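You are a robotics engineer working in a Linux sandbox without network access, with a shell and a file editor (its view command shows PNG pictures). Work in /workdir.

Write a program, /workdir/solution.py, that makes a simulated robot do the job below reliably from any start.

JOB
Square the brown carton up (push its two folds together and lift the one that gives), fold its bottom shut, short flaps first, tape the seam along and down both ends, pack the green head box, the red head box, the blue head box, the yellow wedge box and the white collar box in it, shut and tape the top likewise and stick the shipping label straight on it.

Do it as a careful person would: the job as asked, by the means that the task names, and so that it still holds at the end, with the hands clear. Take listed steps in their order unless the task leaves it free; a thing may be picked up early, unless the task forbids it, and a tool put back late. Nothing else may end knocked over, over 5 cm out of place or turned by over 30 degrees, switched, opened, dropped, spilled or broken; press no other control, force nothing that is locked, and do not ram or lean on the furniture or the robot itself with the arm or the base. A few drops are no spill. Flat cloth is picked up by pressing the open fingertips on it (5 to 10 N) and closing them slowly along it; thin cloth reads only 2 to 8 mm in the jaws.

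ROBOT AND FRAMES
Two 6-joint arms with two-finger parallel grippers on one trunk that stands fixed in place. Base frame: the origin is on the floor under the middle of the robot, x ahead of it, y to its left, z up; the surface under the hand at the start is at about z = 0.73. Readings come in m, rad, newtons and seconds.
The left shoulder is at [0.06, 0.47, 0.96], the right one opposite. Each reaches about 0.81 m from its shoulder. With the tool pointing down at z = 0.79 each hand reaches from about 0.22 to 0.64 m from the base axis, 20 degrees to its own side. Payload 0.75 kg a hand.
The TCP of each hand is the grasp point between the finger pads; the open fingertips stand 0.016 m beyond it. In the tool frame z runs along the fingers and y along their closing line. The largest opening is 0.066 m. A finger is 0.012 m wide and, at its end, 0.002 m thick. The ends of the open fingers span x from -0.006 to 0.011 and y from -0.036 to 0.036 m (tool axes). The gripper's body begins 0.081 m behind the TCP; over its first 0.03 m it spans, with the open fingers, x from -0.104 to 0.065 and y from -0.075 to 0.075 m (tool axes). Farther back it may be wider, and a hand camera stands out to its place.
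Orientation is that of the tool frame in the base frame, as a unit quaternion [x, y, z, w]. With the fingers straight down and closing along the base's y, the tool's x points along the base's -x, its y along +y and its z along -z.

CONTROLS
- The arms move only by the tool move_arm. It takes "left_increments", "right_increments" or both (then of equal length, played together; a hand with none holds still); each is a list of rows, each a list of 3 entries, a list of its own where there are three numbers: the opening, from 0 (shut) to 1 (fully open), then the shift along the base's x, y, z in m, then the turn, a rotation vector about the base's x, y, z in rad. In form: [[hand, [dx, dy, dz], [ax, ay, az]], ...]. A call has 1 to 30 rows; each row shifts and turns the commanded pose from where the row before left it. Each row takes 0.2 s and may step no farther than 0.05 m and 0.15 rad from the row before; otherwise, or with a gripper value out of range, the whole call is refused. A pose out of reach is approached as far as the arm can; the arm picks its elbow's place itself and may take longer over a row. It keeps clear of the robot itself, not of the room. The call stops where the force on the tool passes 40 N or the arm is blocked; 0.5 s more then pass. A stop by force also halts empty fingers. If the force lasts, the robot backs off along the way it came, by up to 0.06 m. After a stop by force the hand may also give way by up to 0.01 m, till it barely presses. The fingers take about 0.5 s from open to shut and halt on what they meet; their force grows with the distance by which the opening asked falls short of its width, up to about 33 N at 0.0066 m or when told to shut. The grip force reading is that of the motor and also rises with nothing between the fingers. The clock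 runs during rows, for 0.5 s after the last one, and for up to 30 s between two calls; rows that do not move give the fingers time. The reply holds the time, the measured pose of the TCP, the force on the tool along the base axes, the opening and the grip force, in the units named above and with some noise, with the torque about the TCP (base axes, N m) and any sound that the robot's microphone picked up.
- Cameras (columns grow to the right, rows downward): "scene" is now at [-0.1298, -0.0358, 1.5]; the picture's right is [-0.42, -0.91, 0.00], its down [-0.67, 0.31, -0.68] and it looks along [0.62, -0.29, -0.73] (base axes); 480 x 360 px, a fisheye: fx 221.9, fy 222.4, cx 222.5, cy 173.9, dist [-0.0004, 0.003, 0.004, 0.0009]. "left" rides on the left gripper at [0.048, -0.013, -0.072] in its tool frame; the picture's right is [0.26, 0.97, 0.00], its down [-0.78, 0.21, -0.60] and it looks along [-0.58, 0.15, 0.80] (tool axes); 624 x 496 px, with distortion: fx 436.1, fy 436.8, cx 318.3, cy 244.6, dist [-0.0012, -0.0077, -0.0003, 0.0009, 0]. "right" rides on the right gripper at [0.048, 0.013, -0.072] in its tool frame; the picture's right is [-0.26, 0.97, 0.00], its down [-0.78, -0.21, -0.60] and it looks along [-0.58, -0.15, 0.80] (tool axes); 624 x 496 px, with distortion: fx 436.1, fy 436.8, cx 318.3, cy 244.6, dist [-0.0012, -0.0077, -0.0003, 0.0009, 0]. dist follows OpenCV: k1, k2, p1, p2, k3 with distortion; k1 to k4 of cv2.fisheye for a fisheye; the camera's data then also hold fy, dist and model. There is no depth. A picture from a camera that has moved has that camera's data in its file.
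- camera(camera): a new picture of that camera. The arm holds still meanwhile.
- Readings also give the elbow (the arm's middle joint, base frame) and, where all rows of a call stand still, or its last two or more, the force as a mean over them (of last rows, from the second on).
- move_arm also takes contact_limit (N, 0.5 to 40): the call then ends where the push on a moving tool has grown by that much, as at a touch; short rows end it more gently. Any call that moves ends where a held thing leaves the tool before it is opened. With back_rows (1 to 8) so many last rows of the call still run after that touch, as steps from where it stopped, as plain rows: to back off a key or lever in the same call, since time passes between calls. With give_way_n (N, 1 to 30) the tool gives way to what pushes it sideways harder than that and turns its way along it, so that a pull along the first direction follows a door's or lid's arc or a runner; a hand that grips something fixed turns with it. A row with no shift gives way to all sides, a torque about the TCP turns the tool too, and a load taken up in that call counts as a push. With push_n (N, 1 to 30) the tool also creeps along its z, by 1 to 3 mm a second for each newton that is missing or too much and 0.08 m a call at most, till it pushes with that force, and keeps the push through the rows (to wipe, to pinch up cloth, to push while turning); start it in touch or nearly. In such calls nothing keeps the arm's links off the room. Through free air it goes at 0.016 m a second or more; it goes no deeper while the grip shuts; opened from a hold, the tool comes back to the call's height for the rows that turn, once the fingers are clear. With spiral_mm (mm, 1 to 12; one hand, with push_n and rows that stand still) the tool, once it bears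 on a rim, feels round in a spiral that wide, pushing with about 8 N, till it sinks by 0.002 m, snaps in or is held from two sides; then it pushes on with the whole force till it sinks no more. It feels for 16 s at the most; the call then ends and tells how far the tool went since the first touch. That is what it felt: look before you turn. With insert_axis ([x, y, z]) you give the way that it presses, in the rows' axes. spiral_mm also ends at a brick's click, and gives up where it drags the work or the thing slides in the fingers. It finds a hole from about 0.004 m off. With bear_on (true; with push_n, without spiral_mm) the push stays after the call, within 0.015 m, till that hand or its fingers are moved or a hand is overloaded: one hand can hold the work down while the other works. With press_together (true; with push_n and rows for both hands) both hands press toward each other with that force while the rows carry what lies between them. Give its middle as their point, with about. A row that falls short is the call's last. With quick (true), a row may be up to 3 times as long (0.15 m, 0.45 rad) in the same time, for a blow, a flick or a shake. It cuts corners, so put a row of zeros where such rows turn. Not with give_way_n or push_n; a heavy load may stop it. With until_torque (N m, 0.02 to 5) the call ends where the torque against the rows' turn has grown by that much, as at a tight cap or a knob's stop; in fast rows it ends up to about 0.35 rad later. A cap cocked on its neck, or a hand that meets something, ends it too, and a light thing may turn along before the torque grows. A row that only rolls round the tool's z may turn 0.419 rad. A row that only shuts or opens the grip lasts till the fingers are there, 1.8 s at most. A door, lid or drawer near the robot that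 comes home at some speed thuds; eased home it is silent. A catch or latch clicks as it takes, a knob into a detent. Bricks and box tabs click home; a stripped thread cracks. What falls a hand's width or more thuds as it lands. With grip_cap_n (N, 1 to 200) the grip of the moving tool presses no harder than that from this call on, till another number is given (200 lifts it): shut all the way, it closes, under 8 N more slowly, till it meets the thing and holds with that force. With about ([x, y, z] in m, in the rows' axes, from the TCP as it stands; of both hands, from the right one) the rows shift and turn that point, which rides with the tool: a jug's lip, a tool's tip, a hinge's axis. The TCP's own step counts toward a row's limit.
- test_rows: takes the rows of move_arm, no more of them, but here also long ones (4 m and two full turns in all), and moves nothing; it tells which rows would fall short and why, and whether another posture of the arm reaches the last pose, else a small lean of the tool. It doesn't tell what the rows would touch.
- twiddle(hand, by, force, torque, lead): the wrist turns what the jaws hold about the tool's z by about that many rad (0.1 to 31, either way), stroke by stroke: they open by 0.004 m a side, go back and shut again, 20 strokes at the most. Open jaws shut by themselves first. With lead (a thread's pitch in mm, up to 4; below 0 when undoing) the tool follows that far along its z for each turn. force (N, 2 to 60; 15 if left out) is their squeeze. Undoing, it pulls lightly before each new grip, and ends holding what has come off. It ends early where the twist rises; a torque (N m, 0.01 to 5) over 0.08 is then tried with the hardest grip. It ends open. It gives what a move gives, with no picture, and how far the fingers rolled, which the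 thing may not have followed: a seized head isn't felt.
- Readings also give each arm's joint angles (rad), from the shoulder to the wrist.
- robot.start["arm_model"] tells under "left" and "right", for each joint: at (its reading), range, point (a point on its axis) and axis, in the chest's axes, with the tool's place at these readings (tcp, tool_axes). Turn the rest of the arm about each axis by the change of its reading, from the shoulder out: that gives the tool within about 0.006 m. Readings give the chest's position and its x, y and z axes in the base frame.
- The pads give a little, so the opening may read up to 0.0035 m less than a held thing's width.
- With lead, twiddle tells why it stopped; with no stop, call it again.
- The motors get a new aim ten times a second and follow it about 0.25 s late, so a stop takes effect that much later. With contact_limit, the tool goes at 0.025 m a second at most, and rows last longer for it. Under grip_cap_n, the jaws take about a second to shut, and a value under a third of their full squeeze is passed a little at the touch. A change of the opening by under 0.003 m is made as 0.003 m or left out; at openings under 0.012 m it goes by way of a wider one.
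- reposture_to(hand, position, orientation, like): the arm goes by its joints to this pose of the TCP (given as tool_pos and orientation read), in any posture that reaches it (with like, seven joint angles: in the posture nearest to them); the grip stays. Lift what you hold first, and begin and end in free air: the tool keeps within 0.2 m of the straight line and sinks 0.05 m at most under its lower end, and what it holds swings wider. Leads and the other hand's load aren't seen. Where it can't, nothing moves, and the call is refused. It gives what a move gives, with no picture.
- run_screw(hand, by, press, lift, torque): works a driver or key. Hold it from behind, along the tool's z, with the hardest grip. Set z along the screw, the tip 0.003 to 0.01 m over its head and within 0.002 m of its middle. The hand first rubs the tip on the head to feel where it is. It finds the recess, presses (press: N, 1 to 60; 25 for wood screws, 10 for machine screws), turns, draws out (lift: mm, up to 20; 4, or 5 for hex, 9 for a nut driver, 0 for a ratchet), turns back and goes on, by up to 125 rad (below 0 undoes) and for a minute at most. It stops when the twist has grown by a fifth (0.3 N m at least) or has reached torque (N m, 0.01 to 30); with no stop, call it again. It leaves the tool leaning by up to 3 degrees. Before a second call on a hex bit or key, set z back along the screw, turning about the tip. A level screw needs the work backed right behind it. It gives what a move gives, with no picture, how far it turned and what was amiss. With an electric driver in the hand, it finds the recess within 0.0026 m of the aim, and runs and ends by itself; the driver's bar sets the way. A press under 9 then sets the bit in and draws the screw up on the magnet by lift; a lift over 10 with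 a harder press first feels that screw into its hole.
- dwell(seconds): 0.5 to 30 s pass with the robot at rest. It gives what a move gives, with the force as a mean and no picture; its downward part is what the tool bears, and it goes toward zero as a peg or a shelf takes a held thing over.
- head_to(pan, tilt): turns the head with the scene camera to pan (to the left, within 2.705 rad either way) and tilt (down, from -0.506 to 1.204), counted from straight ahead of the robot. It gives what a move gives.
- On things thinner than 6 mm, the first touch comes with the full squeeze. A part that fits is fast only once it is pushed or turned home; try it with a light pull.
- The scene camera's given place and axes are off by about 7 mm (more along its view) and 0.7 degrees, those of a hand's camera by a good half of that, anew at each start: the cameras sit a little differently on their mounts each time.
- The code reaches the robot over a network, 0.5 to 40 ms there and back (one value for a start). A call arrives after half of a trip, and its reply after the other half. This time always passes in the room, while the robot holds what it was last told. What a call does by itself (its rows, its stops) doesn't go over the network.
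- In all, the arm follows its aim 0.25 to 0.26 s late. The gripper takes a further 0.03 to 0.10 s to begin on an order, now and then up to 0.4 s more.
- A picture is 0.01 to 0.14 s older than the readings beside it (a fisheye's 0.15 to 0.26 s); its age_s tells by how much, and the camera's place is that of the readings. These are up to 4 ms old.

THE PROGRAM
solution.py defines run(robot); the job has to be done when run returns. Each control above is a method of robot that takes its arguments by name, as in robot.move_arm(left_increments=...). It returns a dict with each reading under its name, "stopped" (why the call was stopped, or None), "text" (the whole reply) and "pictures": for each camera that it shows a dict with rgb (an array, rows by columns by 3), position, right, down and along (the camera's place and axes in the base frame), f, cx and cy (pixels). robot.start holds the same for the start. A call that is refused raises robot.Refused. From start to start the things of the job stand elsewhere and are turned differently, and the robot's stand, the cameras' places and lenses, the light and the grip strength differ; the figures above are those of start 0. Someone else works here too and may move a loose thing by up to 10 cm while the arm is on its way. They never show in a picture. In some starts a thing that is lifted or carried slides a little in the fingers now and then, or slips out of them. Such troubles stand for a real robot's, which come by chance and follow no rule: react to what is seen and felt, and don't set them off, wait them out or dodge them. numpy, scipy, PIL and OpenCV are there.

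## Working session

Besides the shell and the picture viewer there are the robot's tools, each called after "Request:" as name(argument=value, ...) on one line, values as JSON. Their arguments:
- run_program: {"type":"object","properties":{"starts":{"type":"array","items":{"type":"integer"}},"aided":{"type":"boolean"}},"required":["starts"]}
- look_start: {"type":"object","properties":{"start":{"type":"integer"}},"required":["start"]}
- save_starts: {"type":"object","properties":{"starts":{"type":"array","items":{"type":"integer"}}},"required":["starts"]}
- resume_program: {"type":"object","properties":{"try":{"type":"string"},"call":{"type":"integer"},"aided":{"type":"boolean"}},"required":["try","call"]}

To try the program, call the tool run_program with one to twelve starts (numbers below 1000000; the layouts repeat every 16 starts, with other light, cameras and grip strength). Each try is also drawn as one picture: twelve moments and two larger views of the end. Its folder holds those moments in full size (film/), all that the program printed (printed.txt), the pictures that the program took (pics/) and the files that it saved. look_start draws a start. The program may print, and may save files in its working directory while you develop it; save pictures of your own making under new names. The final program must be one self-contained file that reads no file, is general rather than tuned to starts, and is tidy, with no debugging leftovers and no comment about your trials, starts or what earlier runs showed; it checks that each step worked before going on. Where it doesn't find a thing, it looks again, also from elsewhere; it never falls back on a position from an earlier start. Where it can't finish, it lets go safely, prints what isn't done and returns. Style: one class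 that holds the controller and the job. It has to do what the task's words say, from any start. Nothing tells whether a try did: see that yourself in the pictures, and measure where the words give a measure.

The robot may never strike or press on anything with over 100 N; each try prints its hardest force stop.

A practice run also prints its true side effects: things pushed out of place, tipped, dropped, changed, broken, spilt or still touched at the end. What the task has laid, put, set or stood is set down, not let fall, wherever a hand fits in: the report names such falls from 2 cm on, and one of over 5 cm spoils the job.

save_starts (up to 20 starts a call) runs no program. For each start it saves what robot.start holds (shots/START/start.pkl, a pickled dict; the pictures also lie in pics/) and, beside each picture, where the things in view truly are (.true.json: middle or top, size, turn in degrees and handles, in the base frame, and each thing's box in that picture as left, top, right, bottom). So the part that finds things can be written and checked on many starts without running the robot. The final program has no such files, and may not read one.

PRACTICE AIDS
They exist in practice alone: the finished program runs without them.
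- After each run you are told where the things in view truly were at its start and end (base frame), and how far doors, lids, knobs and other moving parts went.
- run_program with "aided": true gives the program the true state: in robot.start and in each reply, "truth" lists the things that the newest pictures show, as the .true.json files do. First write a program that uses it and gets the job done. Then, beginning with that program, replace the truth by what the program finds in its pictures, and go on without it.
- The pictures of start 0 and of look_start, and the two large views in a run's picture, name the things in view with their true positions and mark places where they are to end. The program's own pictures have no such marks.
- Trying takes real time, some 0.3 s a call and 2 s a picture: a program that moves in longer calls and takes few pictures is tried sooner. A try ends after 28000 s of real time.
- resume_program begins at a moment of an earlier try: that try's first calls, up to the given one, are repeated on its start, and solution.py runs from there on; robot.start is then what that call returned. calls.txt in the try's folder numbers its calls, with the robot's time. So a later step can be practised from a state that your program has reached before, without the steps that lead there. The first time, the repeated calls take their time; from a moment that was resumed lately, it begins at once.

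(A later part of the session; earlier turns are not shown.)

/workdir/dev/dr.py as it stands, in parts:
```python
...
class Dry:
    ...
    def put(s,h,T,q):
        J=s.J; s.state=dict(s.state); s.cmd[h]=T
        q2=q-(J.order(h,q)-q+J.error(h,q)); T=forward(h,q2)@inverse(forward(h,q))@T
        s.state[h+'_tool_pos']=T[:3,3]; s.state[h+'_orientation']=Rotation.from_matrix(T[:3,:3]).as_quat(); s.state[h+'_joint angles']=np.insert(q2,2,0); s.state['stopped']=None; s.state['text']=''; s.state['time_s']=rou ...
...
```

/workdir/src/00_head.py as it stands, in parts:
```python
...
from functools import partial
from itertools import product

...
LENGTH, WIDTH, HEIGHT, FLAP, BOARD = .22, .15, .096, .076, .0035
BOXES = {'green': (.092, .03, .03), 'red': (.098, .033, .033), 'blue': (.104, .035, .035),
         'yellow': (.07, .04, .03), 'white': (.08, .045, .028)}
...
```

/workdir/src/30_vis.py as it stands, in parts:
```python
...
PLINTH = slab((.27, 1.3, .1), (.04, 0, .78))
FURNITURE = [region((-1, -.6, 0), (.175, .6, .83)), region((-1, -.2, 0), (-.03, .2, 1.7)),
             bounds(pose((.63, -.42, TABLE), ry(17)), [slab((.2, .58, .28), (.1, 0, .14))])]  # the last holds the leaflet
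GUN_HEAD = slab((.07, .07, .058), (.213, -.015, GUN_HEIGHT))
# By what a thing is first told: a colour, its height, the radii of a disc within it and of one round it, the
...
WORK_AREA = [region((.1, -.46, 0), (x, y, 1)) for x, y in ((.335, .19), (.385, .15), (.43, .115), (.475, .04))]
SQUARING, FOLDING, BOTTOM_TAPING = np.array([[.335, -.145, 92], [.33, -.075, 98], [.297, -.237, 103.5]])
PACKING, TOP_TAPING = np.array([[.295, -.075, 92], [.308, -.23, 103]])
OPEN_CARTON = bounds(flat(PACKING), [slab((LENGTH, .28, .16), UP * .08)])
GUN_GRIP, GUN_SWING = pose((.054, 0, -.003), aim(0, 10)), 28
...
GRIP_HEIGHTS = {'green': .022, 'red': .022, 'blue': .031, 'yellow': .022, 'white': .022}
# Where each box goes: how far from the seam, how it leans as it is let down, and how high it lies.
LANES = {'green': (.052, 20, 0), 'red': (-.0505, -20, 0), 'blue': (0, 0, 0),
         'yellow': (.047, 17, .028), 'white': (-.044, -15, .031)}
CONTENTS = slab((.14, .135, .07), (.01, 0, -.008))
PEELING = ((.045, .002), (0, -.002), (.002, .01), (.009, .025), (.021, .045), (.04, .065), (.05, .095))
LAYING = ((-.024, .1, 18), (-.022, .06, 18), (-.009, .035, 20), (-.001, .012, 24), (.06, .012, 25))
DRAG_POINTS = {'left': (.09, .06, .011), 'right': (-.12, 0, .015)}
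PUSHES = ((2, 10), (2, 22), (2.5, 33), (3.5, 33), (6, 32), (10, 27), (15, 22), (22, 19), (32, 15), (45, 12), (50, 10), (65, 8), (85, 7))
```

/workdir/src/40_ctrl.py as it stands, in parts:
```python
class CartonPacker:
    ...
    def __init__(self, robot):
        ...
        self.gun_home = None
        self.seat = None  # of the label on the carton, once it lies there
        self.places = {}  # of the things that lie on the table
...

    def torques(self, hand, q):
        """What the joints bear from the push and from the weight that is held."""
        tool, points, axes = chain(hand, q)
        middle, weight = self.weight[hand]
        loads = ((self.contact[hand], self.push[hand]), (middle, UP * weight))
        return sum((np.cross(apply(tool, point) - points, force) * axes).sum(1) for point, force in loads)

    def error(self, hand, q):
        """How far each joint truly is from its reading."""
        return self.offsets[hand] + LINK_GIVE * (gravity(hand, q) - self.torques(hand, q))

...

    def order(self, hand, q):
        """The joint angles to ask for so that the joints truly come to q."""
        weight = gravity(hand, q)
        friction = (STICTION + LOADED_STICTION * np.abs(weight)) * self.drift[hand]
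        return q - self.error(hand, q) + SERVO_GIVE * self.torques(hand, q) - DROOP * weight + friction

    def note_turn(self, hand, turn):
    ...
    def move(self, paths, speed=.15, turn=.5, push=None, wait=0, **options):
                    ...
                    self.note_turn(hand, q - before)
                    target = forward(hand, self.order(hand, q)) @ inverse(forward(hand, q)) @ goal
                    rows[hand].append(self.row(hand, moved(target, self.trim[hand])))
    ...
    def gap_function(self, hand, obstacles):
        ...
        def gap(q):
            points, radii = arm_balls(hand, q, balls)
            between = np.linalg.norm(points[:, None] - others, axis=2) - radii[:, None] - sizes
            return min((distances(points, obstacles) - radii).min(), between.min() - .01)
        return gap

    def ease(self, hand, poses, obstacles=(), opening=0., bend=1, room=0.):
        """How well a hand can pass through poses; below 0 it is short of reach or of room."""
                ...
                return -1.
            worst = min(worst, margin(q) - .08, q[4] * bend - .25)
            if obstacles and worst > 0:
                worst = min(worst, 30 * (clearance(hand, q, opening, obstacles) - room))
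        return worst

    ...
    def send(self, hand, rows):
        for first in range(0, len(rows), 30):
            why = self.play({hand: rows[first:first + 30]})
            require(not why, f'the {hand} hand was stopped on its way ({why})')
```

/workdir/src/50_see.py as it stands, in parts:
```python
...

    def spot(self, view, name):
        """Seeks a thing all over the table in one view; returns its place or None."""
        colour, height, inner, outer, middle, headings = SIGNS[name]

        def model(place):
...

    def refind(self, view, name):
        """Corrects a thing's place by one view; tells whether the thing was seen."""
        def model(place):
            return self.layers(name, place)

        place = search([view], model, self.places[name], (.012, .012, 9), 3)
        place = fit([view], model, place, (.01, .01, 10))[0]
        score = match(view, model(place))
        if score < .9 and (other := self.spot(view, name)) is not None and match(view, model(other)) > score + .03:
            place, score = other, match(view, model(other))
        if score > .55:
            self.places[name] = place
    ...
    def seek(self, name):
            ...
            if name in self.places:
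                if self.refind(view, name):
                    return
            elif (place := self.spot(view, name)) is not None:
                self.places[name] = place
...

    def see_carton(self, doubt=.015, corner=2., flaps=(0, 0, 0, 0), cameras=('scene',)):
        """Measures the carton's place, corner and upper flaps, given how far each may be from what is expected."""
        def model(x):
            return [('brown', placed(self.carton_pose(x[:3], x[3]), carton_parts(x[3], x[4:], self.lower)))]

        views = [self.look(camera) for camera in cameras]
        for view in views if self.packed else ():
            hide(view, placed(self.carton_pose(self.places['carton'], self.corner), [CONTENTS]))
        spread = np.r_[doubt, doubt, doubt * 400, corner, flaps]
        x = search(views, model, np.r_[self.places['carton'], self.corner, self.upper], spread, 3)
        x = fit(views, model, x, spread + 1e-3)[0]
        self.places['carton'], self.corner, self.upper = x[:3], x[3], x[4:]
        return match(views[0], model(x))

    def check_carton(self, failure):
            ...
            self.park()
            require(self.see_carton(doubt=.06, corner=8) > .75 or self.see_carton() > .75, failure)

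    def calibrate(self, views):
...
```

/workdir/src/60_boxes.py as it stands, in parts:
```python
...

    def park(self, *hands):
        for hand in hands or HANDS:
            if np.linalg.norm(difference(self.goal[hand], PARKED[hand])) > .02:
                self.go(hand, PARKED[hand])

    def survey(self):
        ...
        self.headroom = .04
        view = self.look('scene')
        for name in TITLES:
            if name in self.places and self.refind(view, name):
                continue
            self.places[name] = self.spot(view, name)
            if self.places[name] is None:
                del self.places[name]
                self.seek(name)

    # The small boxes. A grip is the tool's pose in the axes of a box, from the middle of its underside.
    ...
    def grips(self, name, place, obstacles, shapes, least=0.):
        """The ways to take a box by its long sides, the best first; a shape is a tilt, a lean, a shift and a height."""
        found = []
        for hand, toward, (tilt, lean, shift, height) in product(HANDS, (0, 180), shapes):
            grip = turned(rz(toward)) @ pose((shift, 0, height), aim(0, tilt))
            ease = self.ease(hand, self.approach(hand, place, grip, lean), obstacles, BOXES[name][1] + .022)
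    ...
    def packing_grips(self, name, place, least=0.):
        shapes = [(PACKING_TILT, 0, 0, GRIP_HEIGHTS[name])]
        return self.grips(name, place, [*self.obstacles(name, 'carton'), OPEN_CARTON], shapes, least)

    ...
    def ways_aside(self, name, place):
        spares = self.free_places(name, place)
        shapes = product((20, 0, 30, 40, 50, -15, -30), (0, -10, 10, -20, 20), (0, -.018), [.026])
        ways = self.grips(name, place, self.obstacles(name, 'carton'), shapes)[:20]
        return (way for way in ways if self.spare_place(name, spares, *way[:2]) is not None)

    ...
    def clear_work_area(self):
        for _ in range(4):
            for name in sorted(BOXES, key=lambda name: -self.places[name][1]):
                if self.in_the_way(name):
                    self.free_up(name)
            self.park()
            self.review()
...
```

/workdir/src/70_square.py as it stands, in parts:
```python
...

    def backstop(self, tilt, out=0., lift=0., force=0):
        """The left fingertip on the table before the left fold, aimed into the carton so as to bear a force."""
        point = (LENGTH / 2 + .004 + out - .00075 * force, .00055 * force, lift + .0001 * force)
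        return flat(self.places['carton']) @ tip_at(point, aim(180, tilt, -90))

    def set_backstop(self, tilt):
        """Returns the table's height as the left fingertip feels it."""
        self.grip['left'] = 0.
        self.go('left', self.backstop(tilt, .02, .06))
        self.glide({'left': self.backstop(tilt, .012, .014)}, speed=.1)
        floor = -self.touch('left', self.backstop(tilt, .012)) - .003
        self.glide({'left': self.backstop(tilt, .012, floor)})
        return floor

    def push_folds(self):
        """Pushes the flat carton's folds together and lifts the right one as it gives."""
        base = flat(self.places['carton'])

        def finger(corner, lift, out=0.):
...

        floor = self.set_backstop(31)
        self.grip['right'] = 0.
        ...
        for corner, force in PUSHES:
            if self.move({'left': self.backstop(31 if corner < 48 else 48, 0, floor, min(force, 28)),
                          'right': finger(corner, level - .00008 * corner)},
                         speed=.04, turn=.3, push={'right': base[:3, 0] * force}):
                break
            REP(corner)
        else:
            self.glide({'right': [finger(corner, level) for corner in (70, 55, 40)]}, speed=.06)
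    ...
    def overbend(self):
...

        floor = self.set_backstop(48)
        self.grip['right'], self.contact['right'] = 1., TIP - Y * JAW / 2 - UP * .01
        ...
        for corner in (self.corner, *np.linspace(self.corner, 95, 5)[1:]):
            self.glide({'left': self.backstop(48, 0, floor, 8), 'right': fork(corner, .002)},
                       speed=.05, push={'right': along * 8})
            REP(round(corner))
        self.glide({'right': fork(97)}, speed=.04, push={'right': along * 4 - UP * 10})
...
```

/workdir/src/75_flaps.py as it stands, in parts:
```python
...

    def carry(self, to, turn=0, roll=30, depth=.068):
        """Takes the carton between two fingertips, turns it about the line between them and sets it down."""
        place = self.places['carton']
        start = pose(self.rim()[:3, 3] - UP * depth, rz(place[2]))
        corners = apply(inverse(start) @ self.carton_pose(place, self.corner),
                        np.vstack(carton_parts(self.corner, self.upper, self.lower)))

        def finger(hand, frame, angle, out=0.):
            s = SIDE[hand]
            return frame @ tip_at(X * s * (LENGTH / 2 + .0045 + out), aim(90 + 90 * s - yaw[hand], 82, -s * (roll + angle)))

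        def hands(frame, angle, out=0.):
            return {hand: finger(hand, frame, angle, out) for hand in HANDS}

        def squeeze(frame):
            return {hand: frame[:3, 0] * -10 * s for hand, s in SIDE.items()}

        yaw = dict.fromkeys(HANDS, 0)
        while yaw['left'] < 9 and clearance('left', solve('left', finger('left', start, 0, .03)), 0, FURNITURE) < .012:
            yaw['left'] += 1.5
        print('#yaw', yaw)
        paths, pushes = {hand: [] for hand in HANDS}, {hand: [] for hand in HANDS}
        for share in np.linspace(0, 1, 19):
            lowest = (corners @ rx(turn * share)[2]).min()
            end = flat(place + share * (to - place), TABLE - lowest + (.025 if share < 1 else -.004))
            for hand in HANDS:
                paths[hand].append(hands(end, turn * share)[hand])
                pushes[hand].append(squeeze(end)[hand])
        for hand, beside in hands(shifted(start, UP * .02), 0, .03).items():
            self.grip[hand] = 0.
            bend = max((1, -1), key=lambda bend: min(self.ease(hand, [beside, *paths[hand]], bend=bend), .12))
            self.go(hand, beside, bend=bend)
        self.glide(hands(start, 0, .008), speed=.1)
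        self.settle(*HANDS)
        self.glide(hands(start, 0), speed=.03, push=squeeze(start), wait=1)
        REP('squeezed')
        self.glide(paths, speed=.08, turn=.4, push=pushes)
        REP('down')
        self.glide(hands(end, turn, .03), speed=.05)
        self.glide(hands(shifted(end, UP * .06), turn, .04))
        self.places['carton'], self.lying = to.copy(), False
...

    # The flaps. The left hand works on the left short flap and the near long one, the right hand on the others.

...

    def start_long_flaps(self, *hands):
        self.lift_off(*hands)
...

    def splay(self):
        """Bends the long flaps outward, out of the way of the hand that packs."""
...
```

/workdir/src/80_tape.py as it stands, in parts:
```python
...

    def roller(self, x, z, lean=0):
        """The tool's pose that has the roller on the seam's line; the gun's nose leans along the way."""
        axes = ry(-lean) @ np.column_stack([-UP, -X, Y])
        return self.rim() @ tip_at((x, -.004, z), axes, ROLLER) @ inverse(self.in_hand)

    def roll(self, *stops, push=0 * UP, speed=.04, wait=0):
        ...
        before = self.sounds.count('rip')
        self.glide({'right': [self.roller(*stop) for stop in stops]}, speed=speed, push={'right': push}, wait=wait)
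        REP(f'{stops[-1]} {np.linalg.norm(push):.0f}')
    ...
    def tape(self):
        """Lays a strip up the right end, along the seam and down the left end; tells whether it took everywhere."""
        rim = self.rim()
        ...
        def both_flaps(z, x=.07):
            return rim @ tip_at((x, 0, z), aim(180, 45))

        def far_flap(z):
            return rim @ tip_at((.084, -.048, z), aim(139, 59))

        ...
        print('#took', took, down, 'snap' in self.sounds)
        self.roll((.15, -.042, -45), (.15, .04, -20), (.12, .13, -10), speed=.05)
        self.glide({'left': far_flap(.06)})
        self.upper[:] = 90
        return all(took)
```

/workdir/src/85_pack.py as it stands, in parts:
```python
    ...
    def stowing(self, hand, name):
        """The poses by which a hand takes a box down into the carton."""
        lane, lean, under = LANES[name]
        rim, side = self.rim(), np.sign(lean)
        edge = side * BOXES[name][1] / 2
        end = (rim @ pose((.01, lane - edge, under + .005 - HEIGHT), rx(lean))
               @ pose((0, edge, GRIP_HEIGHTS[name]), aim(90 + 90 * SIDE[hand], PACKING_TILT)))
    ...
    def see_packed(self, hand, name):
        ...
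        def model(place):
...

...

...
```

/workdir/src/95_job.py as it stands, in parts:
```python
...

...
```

```bash
cd /workdir; cp -r src /workdir/tmp/src_091; cat > tmp/e15a.py <<'EOF'
from ed import edit
edit('30_vis.py',
'''FURNITURE = [region((-1, -.6, 0), (.175, .6, .83)), region((-1, -.2, 0), (-.03, .2, 1.7)),
             bounds(pose((.63, -.42, TABLE), ry(17)), [slab((.2, .58, .28), (.1, 0, .14))])]  # the last holds the leaflet
''','''BODY = [region((-1, -.6, 0), (.175, .6, .83)), region((-1, -.2, 0), (-.03, .2, 1.7))]
BODY_ROOM = .012  # the robot refuses to be sent closer to its own body
FURNITURE = [*BODY, bounds(pose((.63, -.42, TABLE), ry(17)), [slab((.2, .58, .28), (.1, 0, .14))])]  # with the leaflet
''',
'''SQUARING, FOLDING, BOTTOM_TAPING = np.array([[.335, -.145, 92], [.33, -.075, 98], [.297, -.237, 103.5]])
PACKING, TOP_TAPING = np.array([[.295, -.075, 92], [.308, -.23, 103]])
''','''SQUARING, FOLDING = np.array([[.335, -.145, 92], [.33, -.075, 98]])
TAPING, PACKING = np.array([[.302, -.242, 103], [.297, -.075, 92]])
''',
'''# Where each box goes: how far from the seam, how it leans as it is let down, and how high it lies.
LANES = {'green': (.052, 20, 0), 'red': (-.0505, -20, 0), 'blue': (0, 0, 0),
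         'yellow': (.047, 17, .028), 'white': (-.044, -15, .031)}
CONTENTS = slab((.14, .135, .07), (.01, 0, -.008))
''','''# Where each box goes: how far to the left and from the seam, how it leans as it is let down, and how high it lies.
LANES = {'green': (.018, .052, 20, 0), 'red': (.018, -.0505, -20, 0), 'blue': (.018, 0, 0, 0),
         'yellow': (.025, .047, 17, .028), 'white': (.025, -.044, -15, .031)}
HAND_LANE = .01  # how far to the left the fingers go down
CONTENTS = slab((.14, .135, .07), (.018, 0, -.008))
''',
'''PUSHES = ((2, 10), (2, 22), (2.5, 33), (3.5, 33), (6, 32), (10, 27), (15, 22), (22, 19), (32, 15), (45, 12), (50, 10), (65, 8), (85, 7))''',
'''# The flat carton's corner as it opens, and the force on its folds.
PUSHES = ((2, 8), (2, 15), (2, 20), (2.5, 23), (3.5, 23), (6, 23), (10, 19), (15, 15), (22, 12), (32, 9), (45, 7),
          (50, 6), (65, 5), (85, 4))''')

edit('40_ctrl.py',
'''        self.seat = None''','''        self.taped = False  # whether the seam that faces up is
        self.seat = None''',
'''    def torques(self, hand, q):
        """What the joints bear from the push and from the weight that is held."""
        tool, points, axes = chain(hand, q)
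        middle, weight = self.weight[hand]
        loads = ((self.contact[hand], self.push[hand]), (middle, UP * weight))
''','''    def torques(self, hand, q, push):
        """What the joints bear from a push and from the weight that is held."""
        tool, points, axes = chain(hand, q)
        middle, weight = self.weight[hand]
        loads = ((self.contact[hand], push), (middle, UP * weight))
''',
'''(gravity(hand, q) - self.torques(hand, q))''','''(gravity(hand, q) - self.torques(hand, q, self.push[hand]))''',
'''    def order(self, hand, q):
        """The joint angles to ask for so that the joints truly come to q."""
        weight = gravity(hand, q)
        friction = (STICTION + LOADED_STICTION * np.abs(weight)) * self.drift[hand]
        return q - self.error(hand, q) + SERVO_GIVE * self.torques(hand, q) - DROOP * weight + friction
''','''    def order(self, hand, q, push=0 * UP):
        """The joint angles to ask for so that the joints truly come to q."""
        weight, load = gravity(hand, q), self.torques(hand, q, push)
        friction = (STICTION + LOADED_STICTION * np.abs(weight)) * self.drift[hand]
        return q - self.offsets[hand] + (SERVO_GIVE + LINK_GIVE) * load - (DROOP + LINK_GIVE) * weight + friction
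''',
'''forward(hand, self.order(hand, q)) @''','''forward(hand, self.order(hand, q, self.push[hand])) @''',
'''            between = np.linalg.norm(points[:, None] - others, axis=2) - radii[:, None] - sizes
            return min((distances(points, obstacles) - radii).min(), between.min() - .01)
''','''            between = np.linalg.norm(points[:, None] - others, axis=2) - radii[:, None] - sizes
            return min((distances(points, obstacles) - radii).min(), between.min() - .01,
                       clearance(hand, q - self.offsets[hand], self.grip[hand] * JAW, BODY) - BODY_ROOM / 2)
''',
'''    def ease(self, hand, poses, obstacles=(), opening=0., bend=1, room=0.):''','''    def ease(self, hand, poses, obstacles=(), opening=0., bend=1, room=0., push=None):''',
'''            worst = min(worst, margin(q) - .08, q[4] * bend - .25)
            if obstacles and worst > 0:
                worst = min(worst, 30 * (clearance(hand, q, opening, obstacles) - room))
''','''            asked = q - self.offsets[hand] if push is None else self.order(hand, q, push)
            worst = min(worst, margin(asked) - .06, asked[4] * bend - .25)
            if worst > -.1:
                worst = min(worst, 30 * (clearance(hand, asked, opening, BODY) - BODY_ROOM))
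            if obstacles and worst > 0:
                worst = min(worst, 30 * (clearance(hand, q, opening, obstacles) - room))
''',
'''        for first in range(0, len(rows), 30):
            why = self.play({hand: rows[first:first + 30]})
''','''        """Plays rows, starting each call gently, as a jerk reads like a knock."""
        for first in range(0, len(rows), 29):
            (grip, *step), *rest = rows[first:first + 29]
            why = self.play({hand: [[grip, *np.multiply(step, share).tolist()] for share in (.35, .65)] + rest})
''')

edit('50_see.py',
'''    def spot(self, view, name):
        """Seeks a thing all over the table in one view; returns its place or None."""
        colour, height, inner, outer, middle, headings = SIGNS[name]
''','''    def hide_lookalikes(self, view, name):
        if name == 'white' and 'label' in self.places:
            hide(view, self.layers('label', self.places['label'])[1][1])

    def spot(self, view, name):
        """Seeks a thing all over the table in one view; returns its place or None."""
        colour, height, inner, outer, middle, headings = SIGNS[name]
        self.hide_lookalikes(view, name)
''',
'''    def refind(self, view, name):
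        """Corrects a thing's place by one view; tells whether the thing was seen."""
        def model(place):
            return self.layers(name, place)

''','''    def refind(self, view, name, within=.15):
        """Corrects a thing's place by one view; tells whether the thing was seen."""
        def model(place):
            return self.layers(name, place)

        self.hide_lookalikes(view, name)
''',
'''        if score < .9 and (other := self.spot(view, name)) is not None and match(view, model(other)) > score + .03:
            place, score = other, match(view, model(other))
''','''        other = self.spot(view, name) if score < .9 else None
        if other is not None and np.hypot(*(other - place)[:2]) < within and match(view, model(other)) > score + .03:
            place, score = other, match(view, model(other))
''',
'''                if self.refind(view, name):
                    return
''','''                if self.refind(view, name, within=1):
                    return
''',
'''    def see_carton(self, doubt=.015, corner=2., flaps=(0, 0, 0, 0), cameras=('scene',)):
        """Measures the carton's place, corner and upper flaps, given how far each may be from what is expected."""
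''','''    def see_carton(self, doubt=.015, corner=2., flaps=0.):
        """Measures the carton's place, corner and upper long flaps, given how far each may be from what is expected."""
''',
'''        views = [self.look(camera) for camera in cameras]
        for view in views if self.packed else ():
            hide(view, placed(self.carton_pose(self.places['carton'], self.corner), [CONTENTS]))
        spread = np.r_[doubt, doubt, doubt * 400, corner, flaps]
        x = search(views, model, np.r_[self.places['carton'], self.corner, self.upper], spread, 3)
        x = fit(views, model, x, spread + 1e-3)[0]
        self.places['carton'], self.corner, self.upper = x[:3], x[3], x[4:]
        return match(views[0], model(x))
''','''        view = self.look('scene')
        if self.packed:
            hide(view, placed(self.carton_pose(self.places['carton'], self.corner), [CONTENTS]))
        spread = np.r_[doubt, doubt, min(doubt * 400, 25), corner, flaps, 0, flaps, 0]
        x = search([view], model, np.r_[self.places['carton'], self.corner, self.upper], spread, 3)
        x = fit([view], model, x, spread + 1e-3)[0]
        self.places['carton'], self.corner, self.upper = x[:3], x[3], x[4:]
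        return match(view, model(x))
''',
'''            require(self.see_carton(doubt=.06, corner=8) > .75 or self.see_carton() > .75, failure)
''','''            require(any(self.see_carton(doubt, corner=6) > .75 for doubt in (.06, .015, .14, .015)), failure)
''')

edit('60_boxes.py',
'''    def park(self, *hands):
        for hand in hands or HANDS:
            if np.linalg.norm(difference(self.goal[hand], PARKED[hand])) > .02:
''','''    def parked(self, hand):
        return np.linalg.norm(difference(self.goal[hand], PARKED[hand])) < .02

    def park(self, *hands):
        for hand in hands or HANDS:
            if not self.parked(hand):
''',
'''        """The ways to take a box by its long sides, the best first; a shape is a tilt, a lean, a shift and a height."""
        found = []
        for hand, toward, (tilt, lean, shift, height) in product(HANDS, (0, 180), shapes):
''','''        """The ways to take a box by its long sides, the best first; a shape is a hand, tilt, lean, shift and height."""
        found = []
        for toward, (hand, tilt, lean, shift, height) in product((0, 180), shapes):
''',
'''        shapes = [(PACKING_TILT, 0, 0, GRIP_HEIGHTS[name])]
''','''        shapes = [(hand, PACKING_TILT, 0, s * (LANES[name][0] - HAND_LANE), GRIP_HEIGHTS[name]) for hand, s in SIDE.items()]
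''',
'''        shapes = product((20, 0, 30, 40, 50, -15, -30), (0, -10, 10, -20, 20), (0, -.018), [.026])
        ways = self.grips(name, place, self.obstacles(name, 'carton'), shapes)[:20]
''','''        shapes = product(HANDS, (20, 0, 30, 40, 50, -15, -30), (0, -10, 10, -20, 20), (0, -.018), [.026])
        ways = self.grips(name, place, self.obstacles(name, self.lying and 'carton'), shapes)[:20]
''',
'''        for _ in range(4):
            for name in sorted(BOXES, key=lambda name: -self.places[name][1]):
                if self.in_the_way(name):
                    self.free_up(name)
''','''        """Moves the boxes that lie in the way, and those that could not be packed from where they lie."""
        for _ in range(4):
            for name in sorted(BOXES, key=lambda name: -self.places[name][1]):
                if self.in_the_way(name):
                    self.free_up(name)
            for name in BOXES:
                if not self.packing_grips(name, self.places[name], .05):
                    self.set_aside(name)
''')

edit('70_square.py',
'''    def backstop(self, tilt, out=0., lift=0., force=0):
        """The left fingertip on the table before the left fold, aimed into the carton so as to bear a force."""
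        point = (LENGTH / 2 + .004 + out - .00075 * force, .00055 * force, lift + .0001 * force)
        return flat(self.places['carton']) @ tip_at(point, aim(180, tilt, -90))

    def set_backstop(self, tilt):
        """Returns the table's height as the left fingertip feels it."""
        self.grip['left'] = 0.
        self.go('left', self.backstop(tilt, .02, .06))
        self.glide({'left': self.backstop(tilt, .012, .014)}, speed=.1)
        floor = -self.touch('left', self.backstop(tilt, .012)) - .003
        self.glide({'left': self.backstop(tilt, .012, floor)})
        return floor
''','''    def backstop(self, tilt, out=0., lift=0.):
        """The left fingertip on the table before the left fold."""
        return flat(self.places['carton']) @ tip_at((LENGTH / 2 + .004 + out, 0, lift), aim(180, tilt, -90))

    def set_backstop(self, tilt):
        self.grip['left'] = 0.
        self.go('left', self.backstop(tilt, .025, .06))
        self.glide({'left': self.backstop(tilt, .017, .014)}, speed=.1)
        self.glide({'left': self.backstop(tilt, .017)}, speed=.04, push={'left': -UP * 6})
''',
'''        """Pushes the flat carton's folds together and lifts the right one as it gives."""
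        base = flat(self.places['carton'])
''','''        """Pushes the flat carton's folds together, nearly as hard as the arms allow, and lifts the right one as it gives."""
        base, scale = flat(self.places['carton']), 1.
''',
'''        floor = self.set_backstop(31)''','''        self.set_backstop(31)''',
'''            if self.move({'left': self.backstop(31 if corner < 48 else 48, 0, floor, min(force, 28)),
                          'right': finger(corner, level - .00008 * corner)},
                         speed=.04, turn=.3, push={'right': base[:3, 0] * force}):
                break
            REP(corner)
''','''            push = base[:3, 0] * force * scale
            if self.move({'left': self.backstop(31 if corner < 48 else 48), 'right': finger(corner, level - .00008 * corner)},
                         speed=.04, turn=.3, push={'left': -push - UP * 6, 'right': push}):
                break
            if corner == 2:
                felt = max(np.linalg.norm(self.reply[hand + '_wrist_force']) for hand in HANDS)
                scale = np.clip(scale * (33.5 - 1.35 * (23 - force)) / felt, .8, 1.3) if force > 10 else 1.
            REP(f'{corner} {force} {scale:.2f}')
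''',
'''        floor = self.set_backstop(48)''','''        self.set_backstop(48)''',
'''            self.glide({'left': self.backstop(48, 0, floor, 8), 'right': fork(corner, .002)},
                       speed=.05, push={'right': along * 8})
''','''            self.glide({'left': self.backstop(48), 'right': fork(corner, .002)},
                       speed=.05, push={'left': -along * 5 - UP * 5, 'right': along * 8})
''')
EOF
cd tmp && python3 e15a.py; cd ..; grep -n -E "right': 1[0-5]0|'right': 100" runs/091_start22/printed.txt | cut -c1-220 | head; grep -n -B8 -A3 "Trouble" runs/091_start22/printed.txt | cut -c1-230 | tail -50
```

```text
54:182 {'left': 100, 'right': 100} L(290 5 893) e(0 1 -3) F(-2 4 7) w0 R(317 -154 894) e(-2 3 -1) F(-0 -4 6) w0 | true(329 -70 854 h99 c92 t0) b[0 100 0 106] err(-4 -2 0 h1) est c93 [0 0 -0 0]
55:185 {'left': 150, 'right': 150} L(285 9 886) e(-3 -6 13) F(-2 -7 32) w0 R(321 -172 870) e(0 -3 -4) F(-1 2 0) w0 | true(328 -74 854 h98 c90 t0) b[0 156 -3 130] err(-3 1 -0 h2) est c93 [0 0 -0 0]
150:402 {'left': 100, 'right': 100} L(249 6 822) e(4 0 0) F(0 5 6) w0 R(272 -150 823) e(-5 4 1) F(1 6 4) w0 | true(287 -67 780 h101 c90 t0) t[? 96 -43 101] err(-4 -3 0 h-0) est c91 [-34 0 -34 0]
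157:418 {'left': 100, 'right': 100} L(243 7 821) e(-1 2 -1) F(-0 1 6) w0 R(278 -158 819) e(1 -3 -3) F(-2 -2 6) w0 | true(287 -67 780 h101 c90 t0) t[? 106 -43 104] err(-5 -3 0 h1) est c92 [-34 0 -34 0]
164:436 {'left': 100, 'right': 100} L(244 6 820) e(-0 1 -2) F(-0 0 2) w0 R(279 -158 819) e(2 -3 -2) F(-0 -3 5) w0 | true(287 -67 780 h101 c90 t0) t[? 105 -43 105] err(-5 -3 0 h0) est c91 [-34 0 -34 0]
144-386 low L(323 -73 790) e(-0 -2 -0) F(2 -5 -3) w44 R(218 -695 1033) e(0 2 0) F(-0 -1 0) w66 | true(287 -68 780 h101 c90 t0) t[-33 -1 ? ?] err(-4 -15 0 h-6) est c88 [-34 0 -34 0]
145-388 open L(326 -73 781) e(2 -2 5) F(0 0 9) w52 R(218 -695 1033) e(0 2 0) F(-1 0 0) w66 | true(287 -67 780 h101 c90 t0) t[-33 ? ? ?] err(-5 -15 0 h-6) est c88 [-34 0 -34 0]
146-#packed white 0.88 [ -1. -43.]
147-== step 11 packing the white box @391 t=716.4 real=1206
148-393 see 0.91 true(363 25 780 h0 c90 t0) t[? ? ? ?] err(-80 -95 0 h101) est c91 [-34 0 -34 0]
149-399 {'left': 45, 'right': 45} L(247 19 846) e(3 1 -1) F(0 7 2) w0 R(280 -165 848) e(1 1 0) F(1 -10 2) w0 | true(287 -67 780 h101 c90 t0) t[? 41 -43 43] err(-4 -3 0 h-0) est c91 [-34 0 -34 0]
150-402 {'left': 100, 'right': 100} L(249 6 822) e(4 0 0) F(0 5 6) w0 R(272 -150 823) e(-5 4 1) F(1 6 4) w0 | true(287 -67 780 h101 c90 t0) t[? 96 -43 101] err(-4 -3 0 h-0) est c91 [-34 0 -34 0]
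151-   [404] stopped: stopped in row 1 (right hand): the force on the tool passed its limit at 52 N (the readings are from after the
152:Trouble with folding the top shut: a move was cut short (stopped in row 1 (right hand): the force on the tool passed its limit at 52 N (the readings are from after the stop); the commanded pose is now the measured one)
153-   at 404 ['shut_top:1856', 'shut_flaps:1479', 'bend:1451', 'settle:766', 'glide:755', 'require:573']
154-410 see 0.82 true(362 25 780 h0 c90 t0) t[? ? ? ?] err(-80 -95 0 h102) est c91 [-34 0 -34 0]
155-411 see 0.82 true(362 25 780 h0 c90 t0) t[? ? ? ?] err(-80 -95 0 h102) est c92 [-34 0 -34 0]
156-417 {'left': 45, 'right': 45} L(241 16 847) e(-1 -0 0) F(-2 4 1) w0 R(278 -164 845) e(-3 2 -2) F(-2 -2 0) w0 | true(287 -67 780 h101 c90 t0) t[? 61 -43 57] err(-5 -3 0 h1) est c92 [-34 0 -34 0]
157-418 {'left': 100, 'right': 100} L(243 7 821) e(-1 2 -1) F(-0 1 6) w0 R(278 -158 819) e(1 -3 -3) F(-2 -2 6) w0 | true(287 -67 780 h101 c90 t0) t[? 106 -43 104] err(-5 -3 0 h1) est c92 [-34 0 -34 0]
158-   [419] stopped: stopped in row 4 (right hand): the force on the tool passed its limit at 42 N (the readings are from after the
159:Trouble with folding the top shut: a move was cut short (stopped in row 4 (right hand): the force on the tool passed its limit at 42 N (the readings are from after the stop); the commanded pose is now the measured one)
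160-   at 419 ['shut_top:1856', 'shut_flaps:1479', 'bend:1448', 'glide:755', 'require:573']
161-425 see 0.82 true(362 25 780 h0 c90 t0) t[? ? ? ?] err(-80 -95 0 h102) est c91 [-34 0 -34 0]
162-426 see 0.82 true(362 25 780 h0 c90 t0) t[? ? ? ?] err(-80 -95 0 h102) est c91 [-34 0 -34 0]
163-433 {'left': 45, 'right': 45} L(242 17 845) e(0 0 -2) F(-1 5 1) w0 R(279 -165 847) e(-1 2 -0) F(-2 -1 0) w0 | true(287 -67 780 h101 c90 t0) t[? 63 -43 60] err(-5 -3 0 h0) est c91 [-34 0 -34 0]
164-436 {'left': 100, 'right': 100} L(244 6 820) e(-0 1 -2) F(-0 0 2) w0 R(279 -158 819) e(2 -3 -2) F(-0 -3 5) w0 | true(287 -67 780 h101 c90 t0) t[? 105 -43 105] err(-5 -3 0 h0) est c91 [-34 0 -34 0]
165-   [438] stopped: stopped in row 1 (right hand): the force on the tool passed its limit at 56 N (the readings are from after the
166:Trouble with folding the top shut: a move was cut short (stopped in row 1 (right hand): the force on the tool passed its limit at 56 N (the readings are from after the stop); the commanded pose is now the measured one)
167-   at 438 ['shut_top:1856', 'shut_flaps:1479', 'bend:1451', 'settle:766', 'glide:755', 'require:573']
168-Not done: folding the top shut, taping the top, sticking the label on
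169-                                                                                                                                                                                                                                  
```

```bash
cd /workdir; cat > tmp/e15b.py <<'EOF'
from ed import edit
s=open('/workdir/src/75_flaps.py').read()
a=s.index("    def carry("); b=s.index("    # The flaps.")
s=s[:a]+'''    def carry(self, to, turn=0, roll=30, depth=.068):
        """Takes the carton between two fingertips, turns it about the line between them and sets it down."""
        place = self.places['carton']
        start = pose(self.rim()[:3, 3] - UP * depth, rz(place[2]))
        corners = apply(inverse(start) @ self.carton_pose(place, self.corner),
                        np.vstack(carton_parts(self.corner, self.upper, self.lower)))
        shares = np.linspace(0, 1, 19)
        course = [flat(place + share * (to - place), TABLE - (corners @ rx(turn * share)[2]).min() + .025) for share in shares]
        course[-1] = end = shifted(course[-1], -UP * .029)

        def finger(hand, frame, angle, out, yaw, twist):
            s = SIDE[hand]
            return frame @ tip_at(X * s * (LENGTH / 2 + .0045 + out), aim(90 + 90 * s - yaw, 82, -s * (roll + twist + angle)))

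        def squeeze(frame):
            return {hand: frame[:3, 0] * -10 * s for hand, s in SIDE.items()}

        def comfort(hand, yaw, twist, bend):
            held = [finger(hand, frame, turn * share, 0, yaw, twist) for frame, share in zip(course[::2], shares[::2])]
            free = [finger(hand, start, 0, .03, yaw, twist), *held, finger(hand, end, turn, .03, yaw, twist)]
            ease = min(self.ease(hand, free, bend=bend), self.ease(hand, held, bend=bend, push=squeeze(end)[hand]))
            return min(ease, .1) - abs(yaw) / 700 - abs(twist) / 1000

        def hands(frame, angle, out=0.):
            return {hand: finger(hand, frame, angle, out, *ways[hand][:2]) for hand in HANDS}

        yaws = {'left': range(0, 10 if turn else 19, 3), 'right': [0]}
        ways = {hand: max(product(yaws[hand], (0, -12, 12), (1, -1)), key=lambda way: comfort(hand, *way)) for hand in HANDS}
        print('#ways', ways, [round(comfort(hand, *ways[hand]), 2) for hand in HANDS])
        for hand, beside in hands(shifted(start, UP * .02), 0, .03).items():
            self.grip[hand] = 0.
            self.go(hand, beside, bend=ways[hand][2])
        self.glide(hands(start, 0, .008), speed=.1)
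        self.settle(*HANDS)
        self.glide(hands(start, 0), speed=.03, push=squeeze(start), wait=1)
        REP('squeezed')
        self.glide({hand: [hands(frame, turn * share)[hand] for frame, share in zip(course, shares)] for hand in HANDS},
                   speed=.08, turn=.4, push={hand: [squeeze(frame)[hand] for frame in course] for hand in HANDS})
        REP('down')
        self.places['carton'], self.lying = to.copy(), False
        if turn:
            self.corner, self.upper, self.lower = 180 - self.corner, self.lower[[2, 1, 0, 3]], self.upper[[2, 1, 0, 3]]
            self.taped = False
        self.glide(hands(end, turn, .03), speed=.05)
        self.move(hands(shifted(end, UP * .06), turn, .04))
        self.check_carton('the carton did not come to stand')

    def nudge(self, to):
        """Pushes the upright carton to the right by its left end wall, as far toward a place as one hand can."""
        place = self.places['carton']
        shift = to - place
        swerve = np.clip(wrap(bearing(shift) - (place[2] + to[2]) / 2, 180), -4, 4)
        track = [place]
        for share in np.linspace(0, 1, 11)[1:]:
            heading = place[2] + shift[2] * share + 6 * swerve * share * (1 - share)
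            step = rz((heading + track[-1][2]) / 2)[:2, 0] * np.hypot(*shift[:2]) / 10
            track.append(np.r_[track[-1][:2] - step, heading])
        push = flat(to)[:3, 0] * -5

        def behind(place, tilt, out=0.):
            return flat(place) @ tip_at((LENGTH / 2 + out, 0, .05), aim(180, tilt))

        def reached(hand, tilt):
            return list(takewhile(lambda place: self.ease(hand, [behind(place, tilt, .03)], opening=JAW) > 0
                                  and self.ease(hand, [behind(place, tilt)], opening=JAW, push=push) > 0, track))

        hand, tilt = max((('right', 28), ('right', 22), ('left', 50)), key=lambda way: len(reached(*way)))
        track = reached(hand, tilt)
        print('#nudge', hand, tilt, len(track))
        require(len(track) > 1, 'the carton cannot be pushed')
        self.park(OTHER[hand])
        self.grip[hand] = 1.
        self.go(hand, behind(place, tilt, .03))
        self.settle(hand, within=.003, tries=2)
        self.glide({hand: [behind(place, tilt) for place in track]}, speed=.05, push={hand: push})
        self.places['carton'] = track[-1]
        self.settle(hand, within=.004, tries=1)
        self.glide({hand: behind(track[-1], tilt, .03)}, speed=.1)
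        self.check_carton('the carton is not where it was pushed')

'''+s[b:]
a=s.index("    def start_long_flaps("); b=s.index("    def splay(")
s=s[:a]+'''    def crease_short_flaps(self, hands):
        """Bends short flaps on as far as they go, and holds them there."""
        bending = hands
        for angle in 115, 128, 140, 150:
            self.bend(self.short_flap, dict.fromkeys(bending, [angle]), settle=False)
            bending = [hand for hand in bending if np.linalg.norm(self.reply[hand + '_wrist_force']) < 17]
            if not bending:
                break
        self.settle(*bending, within=.005, tries=1)
        self.rest(20)
        self.bend(self.short_flap, dict.fromkeys(hands, (115, 95, 80)), settle=False)

    def start_long_flaps(self, *hands):
        self.lift_off(*hands)
        self.see_carton(doubt=.02)
        outside = {hand: min(self.upper[1 + SIDE[hand]] - 15, 20) for hand in hands}
        self.reach_flaps(self.long_flap, outside)
        self.bend(self.long_flap, {hand: np.linspace(angle, 20, 5) for hand, angle in outside.items()})
        self.bend(self.long_flap, dict.fromkeys(hands, (35, 52)))

    def shut_flaps(self):
        """Creases the short flaps so far that they stay down, then the long ones over them.

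        In the packed carton the left short flap has no room for that, and is held till a long flap lies over it.
        The empty carton is light, so its long flaps are started together.
        """
        free = HANDS
        if max(self.upper[[0, 2]]) < 30:
            free = ['right'] if self.packed else HANDS
            self.reach_flaps(self.short_flap, dict.fromkeys(HANDS, -20))
            for course in (0, 15, 30, 45), (60, 75, 90, 100):
                self.bend(self.short_flap, dict.fromkeys(HANDS, course))
            self.crease_short_flaps(free)
            self.upper[[1, 3]] = 92
        self.start_long_flaps(*free)
        for hand in 'right', 'left':
            if hand not in free:
                self.start_long_flaps(hand)
            self.bend(self.long_flap, {hand: (60, 75)})
            self.bend(self.long_flap, {hand: [90]}, settle=False)
            self.upper[1 + SIDE[hand]] = SPRUNG_BACK
        self.rest(10)
        self.bend(self.long_flap, dict.fromkeys(HANDS, (70, 45)), settle=False)
        self.glide({hand: [shifted(self.goal[hand], UP * .05 + self.rim()[:3, 0] * s * out) for out in (0, .1)]
                    for hand, s in SIDE.items()}, speed=.1)
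        self.check_carton('the carton is not where its flaps were folded')
        self.see_carton(doubt=.006, flaps=30)
        self.upper[[0, 2]] = [SPRUNG_BACK if angle > 36 else angle for angle in self.upper[[0, 2]]]
        require(min(self.upper[[0, 2]]) > 36, 'the long flaps do not stay folded')
        self.see_carton(doubt=.006)

'''+s[b:]
open('/workdir/src/75_flaps.py','w').write(s)
edit('00_head.py','from itertools import product','from itertools import product, takewhile',
'''BOXES = {''','''SPRUNG_BACK = 53  # where a long flap stays once it has been creased
BOXES = {''')
edit('80_tape.py',
'''    def roller(self, x, z, lean=0):
        """The tool's pose that has the roller on the seam's line; the gun's nose leans along the way."""
        axes = ry(-lean) @ np.column_stack([-UP, -X, Y])
        return self.rim() @ tip_at((x, -.004, z), axes, ROLLER) @ inverse(self.in_hand)
''','''    def roller(self, x, z, lean=0, push=0 * UP):
        """The tool's pose that has the roller on the seam's line, a little askew if the arm needs that.

        The gun's nose leans along the way.
        """
        axes = ry(-lean) @ np.column_stack([-UP, -X, Y])
        trials = [self.rim() @ tip_at((x, -.004, z), rz(skew) @ axes, ROLLER) @ inverse(self.in_hand)
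                  for skew in (0, -2, 2, -4, 4, -6)]
        return max(trials, key=lambda frame: min(self.ease('right', [frame], push=push), .01))
''',
'''[self.roller(*stop) for stop in stops]''','''[self.roller(*stop, push) for stop in stops]''',
'''aim(180, 45))''','''aim(180, 54))''','''aim(139, 59))''','''aim(142, 66))''',
'''        self.roll((.15, -.042, -45), (.15, .04, -20), (.12, .13, -10), speed=.05)
        self.glide({'left': far_flap(.06)})
        self.upper[:] = 90
        return all(took)
''','''        self.roll((.15, -.042, -45), (.15, .04, -20), speed=.05)
        self.upper[:], self.taped = 90, all(took)
        self.move({'right': self.roller(.11, .13, -10)}, speed=.06)
        self.move({'left': far_flap(.05)})
''',
'''"""Lays a strip up the right end, along the seam and down the left end; tells whether it took everywhere."""''',
'''"""Lays a strip up the right end, along the seam and down the left end, and notes whether it took everywhere."""''')
edit('85_pack.py',
'''        lane, lean, under = LANES[name]
        rim, side''','''        _, lane, lean, under = LANES[name]
        rim, side''',
'''pose((.01, lane - edge''','''pose((HAND_LANE, lane - edge''',
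'''        """Tells whether a box lies in its lane."""''','''        """Tells whether a box lies in the carton."""''',
'''        lane, _, under = LANES[name]
        middle = apply(self.rim(), (.01, lane, under + .035 - HEIGHT))
''','''        left, lane, _, under = LANES[name]
        middle = apply(self.rim(), (left, lane, under + .035 - HEIGHT))
''',
'''middle, .26,''','''middle, .29,''',
'''(.012, .012, 9), 3)''','''(.025, .025, 20))''',
'''    def pack(self, name):
''','''    def pack(self, name):
        if name in self.packed:
            return
''')
edit('95_job.py',
'''        taken = self.tape() or self.tape()
        self.park('left')
        self.lay_gun()
        require(taken, 'the tape did not take')
''','''        for _ in range(2):
            if not self.taped:
                self.tape()
        self.park('left')
        self.lay_gun()
        require(self.taped, 'the tape did not take')
''',
'''        if np.linalg.norm((self.places['carton'] - BOTTOM_TAPING) / (.014, .01, 3)) > 1:
            self.carry(BOTTOM_TAPING)
''','''        for _ in range(2):
            if np.abs((self.places['carton'] - TAPING) / (.015, .012, 4.5)).max() > 1:
                self.carry(TAPING)
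''',
'''        for _ in range(2):
            if self.places['carton'][1] > TOP_TAPING[1] + .008:
                self.nudge(TOP_TAPING)
''','''        for _ in range(4):
            if self.places['carton'][1] > TAPING[1] + .012:
                self.nudge(TAPING)
''',
'''            self.trim[hand], tool = np.zeros(6), self.tool(hand)
            self.move({hand: shifted(tool, UP * .07 - tool[:3, 2] * [.04, .04, 0])}, speed=.08, grip_cap_n=200)
''','''            if not self.parked(hand):
                self.trim[hand], tool = np.zeros(6), self.tool(hand)
                self.move({hand: shifted(tool, UP * .07 - tool[:3, 2] * [.04, .04, 0])}, speed=.08, grip_cap_n=200)
''',
'''        if self.mats:
            self.see_carton(doubt=.03, corner=40 if self.lying else 4)
            for name in TITLES:
                if name not in self.places and name not in self.packed:
                    self.seek(name)
''','''        if 'carton' not in self.places:
            return
        if self.lying:
            self.see_carton(doubt=.03, corner=40)
        else:
            self.check_carton('the carton is not to be seen')
        for name in TITLES:
            if name in self.places or name in self.packed:
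                continue
            if name in BOXES and self.lower[0] > 45 and self.see_packed('left', name):
                self.packed.append(name)
            else:
                self.seek(name)
''',
'''        """Tries a step up to three times; tells whether it was done."""
        for attempt in range(3):''','''        """Tries a step up to five times; tells whether it was done."""
        for attempt in range(5):''')
EOF
cd tmp && python3 e15b.py; cd ..; ./mk.sh; cat > dev/x.py <<'EOF'
from h import *
def run(robot):
    if 'Dry' in str(robot):
        R,J,mark,rep=begin(robot,'090_start0',53); J.see_packed=lambda *a:True; J.see_label=lambda s:(1,np.zeros(3)); real.match=lambda *a:0
        J.places['carton']=SQUARING.copy(); J.push_folds(); J.overbend(); J.corner=90; J.work(3); return
    R,J,mark,rep=begin(robot); J.work(); ends(J); J.park(); R.head_to(pan=2.5,tilt=-.4)
EOF
sed -i "s/' '\*10+/' '*2600+/" solution.py; sed -i 's/J.order(h,q)-q/J.order(h,q,J.push[h])-q/' dev/dr.py; time python3 dev/dr.py v | grep -E "DRY|^#|Trouble|   at|tight|dry|== step" | cut -c1-200
```

```text
#ways {'left': (0, 0, 1), 'right': (0, 0, 1)} [0.1, 0.1]
== step 3 standing it on its top @101 t=73 real=1
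== step 4 folding the bottom shut @125 t=137 real=2
#ways {'left': (3, 0, 1), 'right': (0, 0, 1)} [0.1, 0.1]
#took [True, True, True, True, True, True] [True, True, True] False
== step 5 taping the bottom @174 t=245 real=5
#ways {'left': (9, 12, 1), 'right': (0, 0, 1)} [np.float64(-0.05), 0.1]
== step 6 standing the carton upright @193 t=308 real=7
== step 7 packing the green box @203 t=327 real=7
== step 8 packing the red box @213 t=345 real=7
== step 9 packing the blue box @223 t=366 real=8
== step 10 packing the yellow box @233 t=385 real=8
== step 11 packing the white box @243 t=404 real=8
== step 12 folding the top shut @272 t=480 real=9
#nudge left 50 9
#nudge right 28 11
#took [True, True, True, True, True, True] [True, True, True] False
== step 13 taping the top @324 t=609 real=11
tight work:1981/attempt:1965/tape_top:1920/seal:1887/tape:1672 left 0.05 [ 68.  48.  78.  62.   9. -67.]
tight work:1981/attempt:1965/tape_top:1920/seal:1887/tape:1684 left 0.06 [ 68.  46.  78.  59.   9. -64.]
tight work:1981/attempt:1965/tape_top:1920/seal:1887/tape:1686 left 0.04 [ 67.  36.  84.  65.   8. -70.]
tight work:1981/attempt:1965/tape_top:1920/seal:1887/tape:1688 left 0.1 [  51.   64.   53.   71.   57. -105.]Traceback (most recent call last):
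  File "/workdir/dev/dr.py", line 41, in <module>
    with contextlib.redirect_stdout(b): x.run(D)
                                        ~~~~~^^^
  File "/workdir/dev/x.py", line 5, in run
    J.places['carton']=SQUARING.copy(); J.push_folds(); J.overbend(); J.corner=90; J.work(3); return
                                                                                   ~~~~~~^^^
  File "/workdir/dev/real.py", line 1981, in work
    if not self.attempt(title, step):
           ~~~~~~~~~~~~^^^^^^^^^^^^^
  File "/workdir/dev/real.py", line 1965, in attempt
    step()
    ~~~~^^
  File "/workdir/dev/real.py", line 1856, in stick_label
    self.lay_label()
    ~~~~~~~~~~~~~~^^
  File "/workdir/dev/real.py", line 1835, in lay_label
    hand = next((hand for hand in HANDS if self.held[hand]), None) or self.take_label()
                                                                      ~~~~~~~~~~~~~~~^^
  File "/workdir/dev/real.py", line 1806, in take_label
    self.seek('label')
    ~~~~~~~~~^^^^^^^^^
  File "/workdir/dev/real.py", line 977, in seek
    if self.refind(view, name, within=1):
       ~~~~~~~~~~~^^^^^^^^^^^^^^^^^^^^^^
TypeError: begin.<locals>.<lambda>() got an unexpected keyword argument 'within'

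real	0m11.241s
user	0m11.056s
sys	0m0.183s
```

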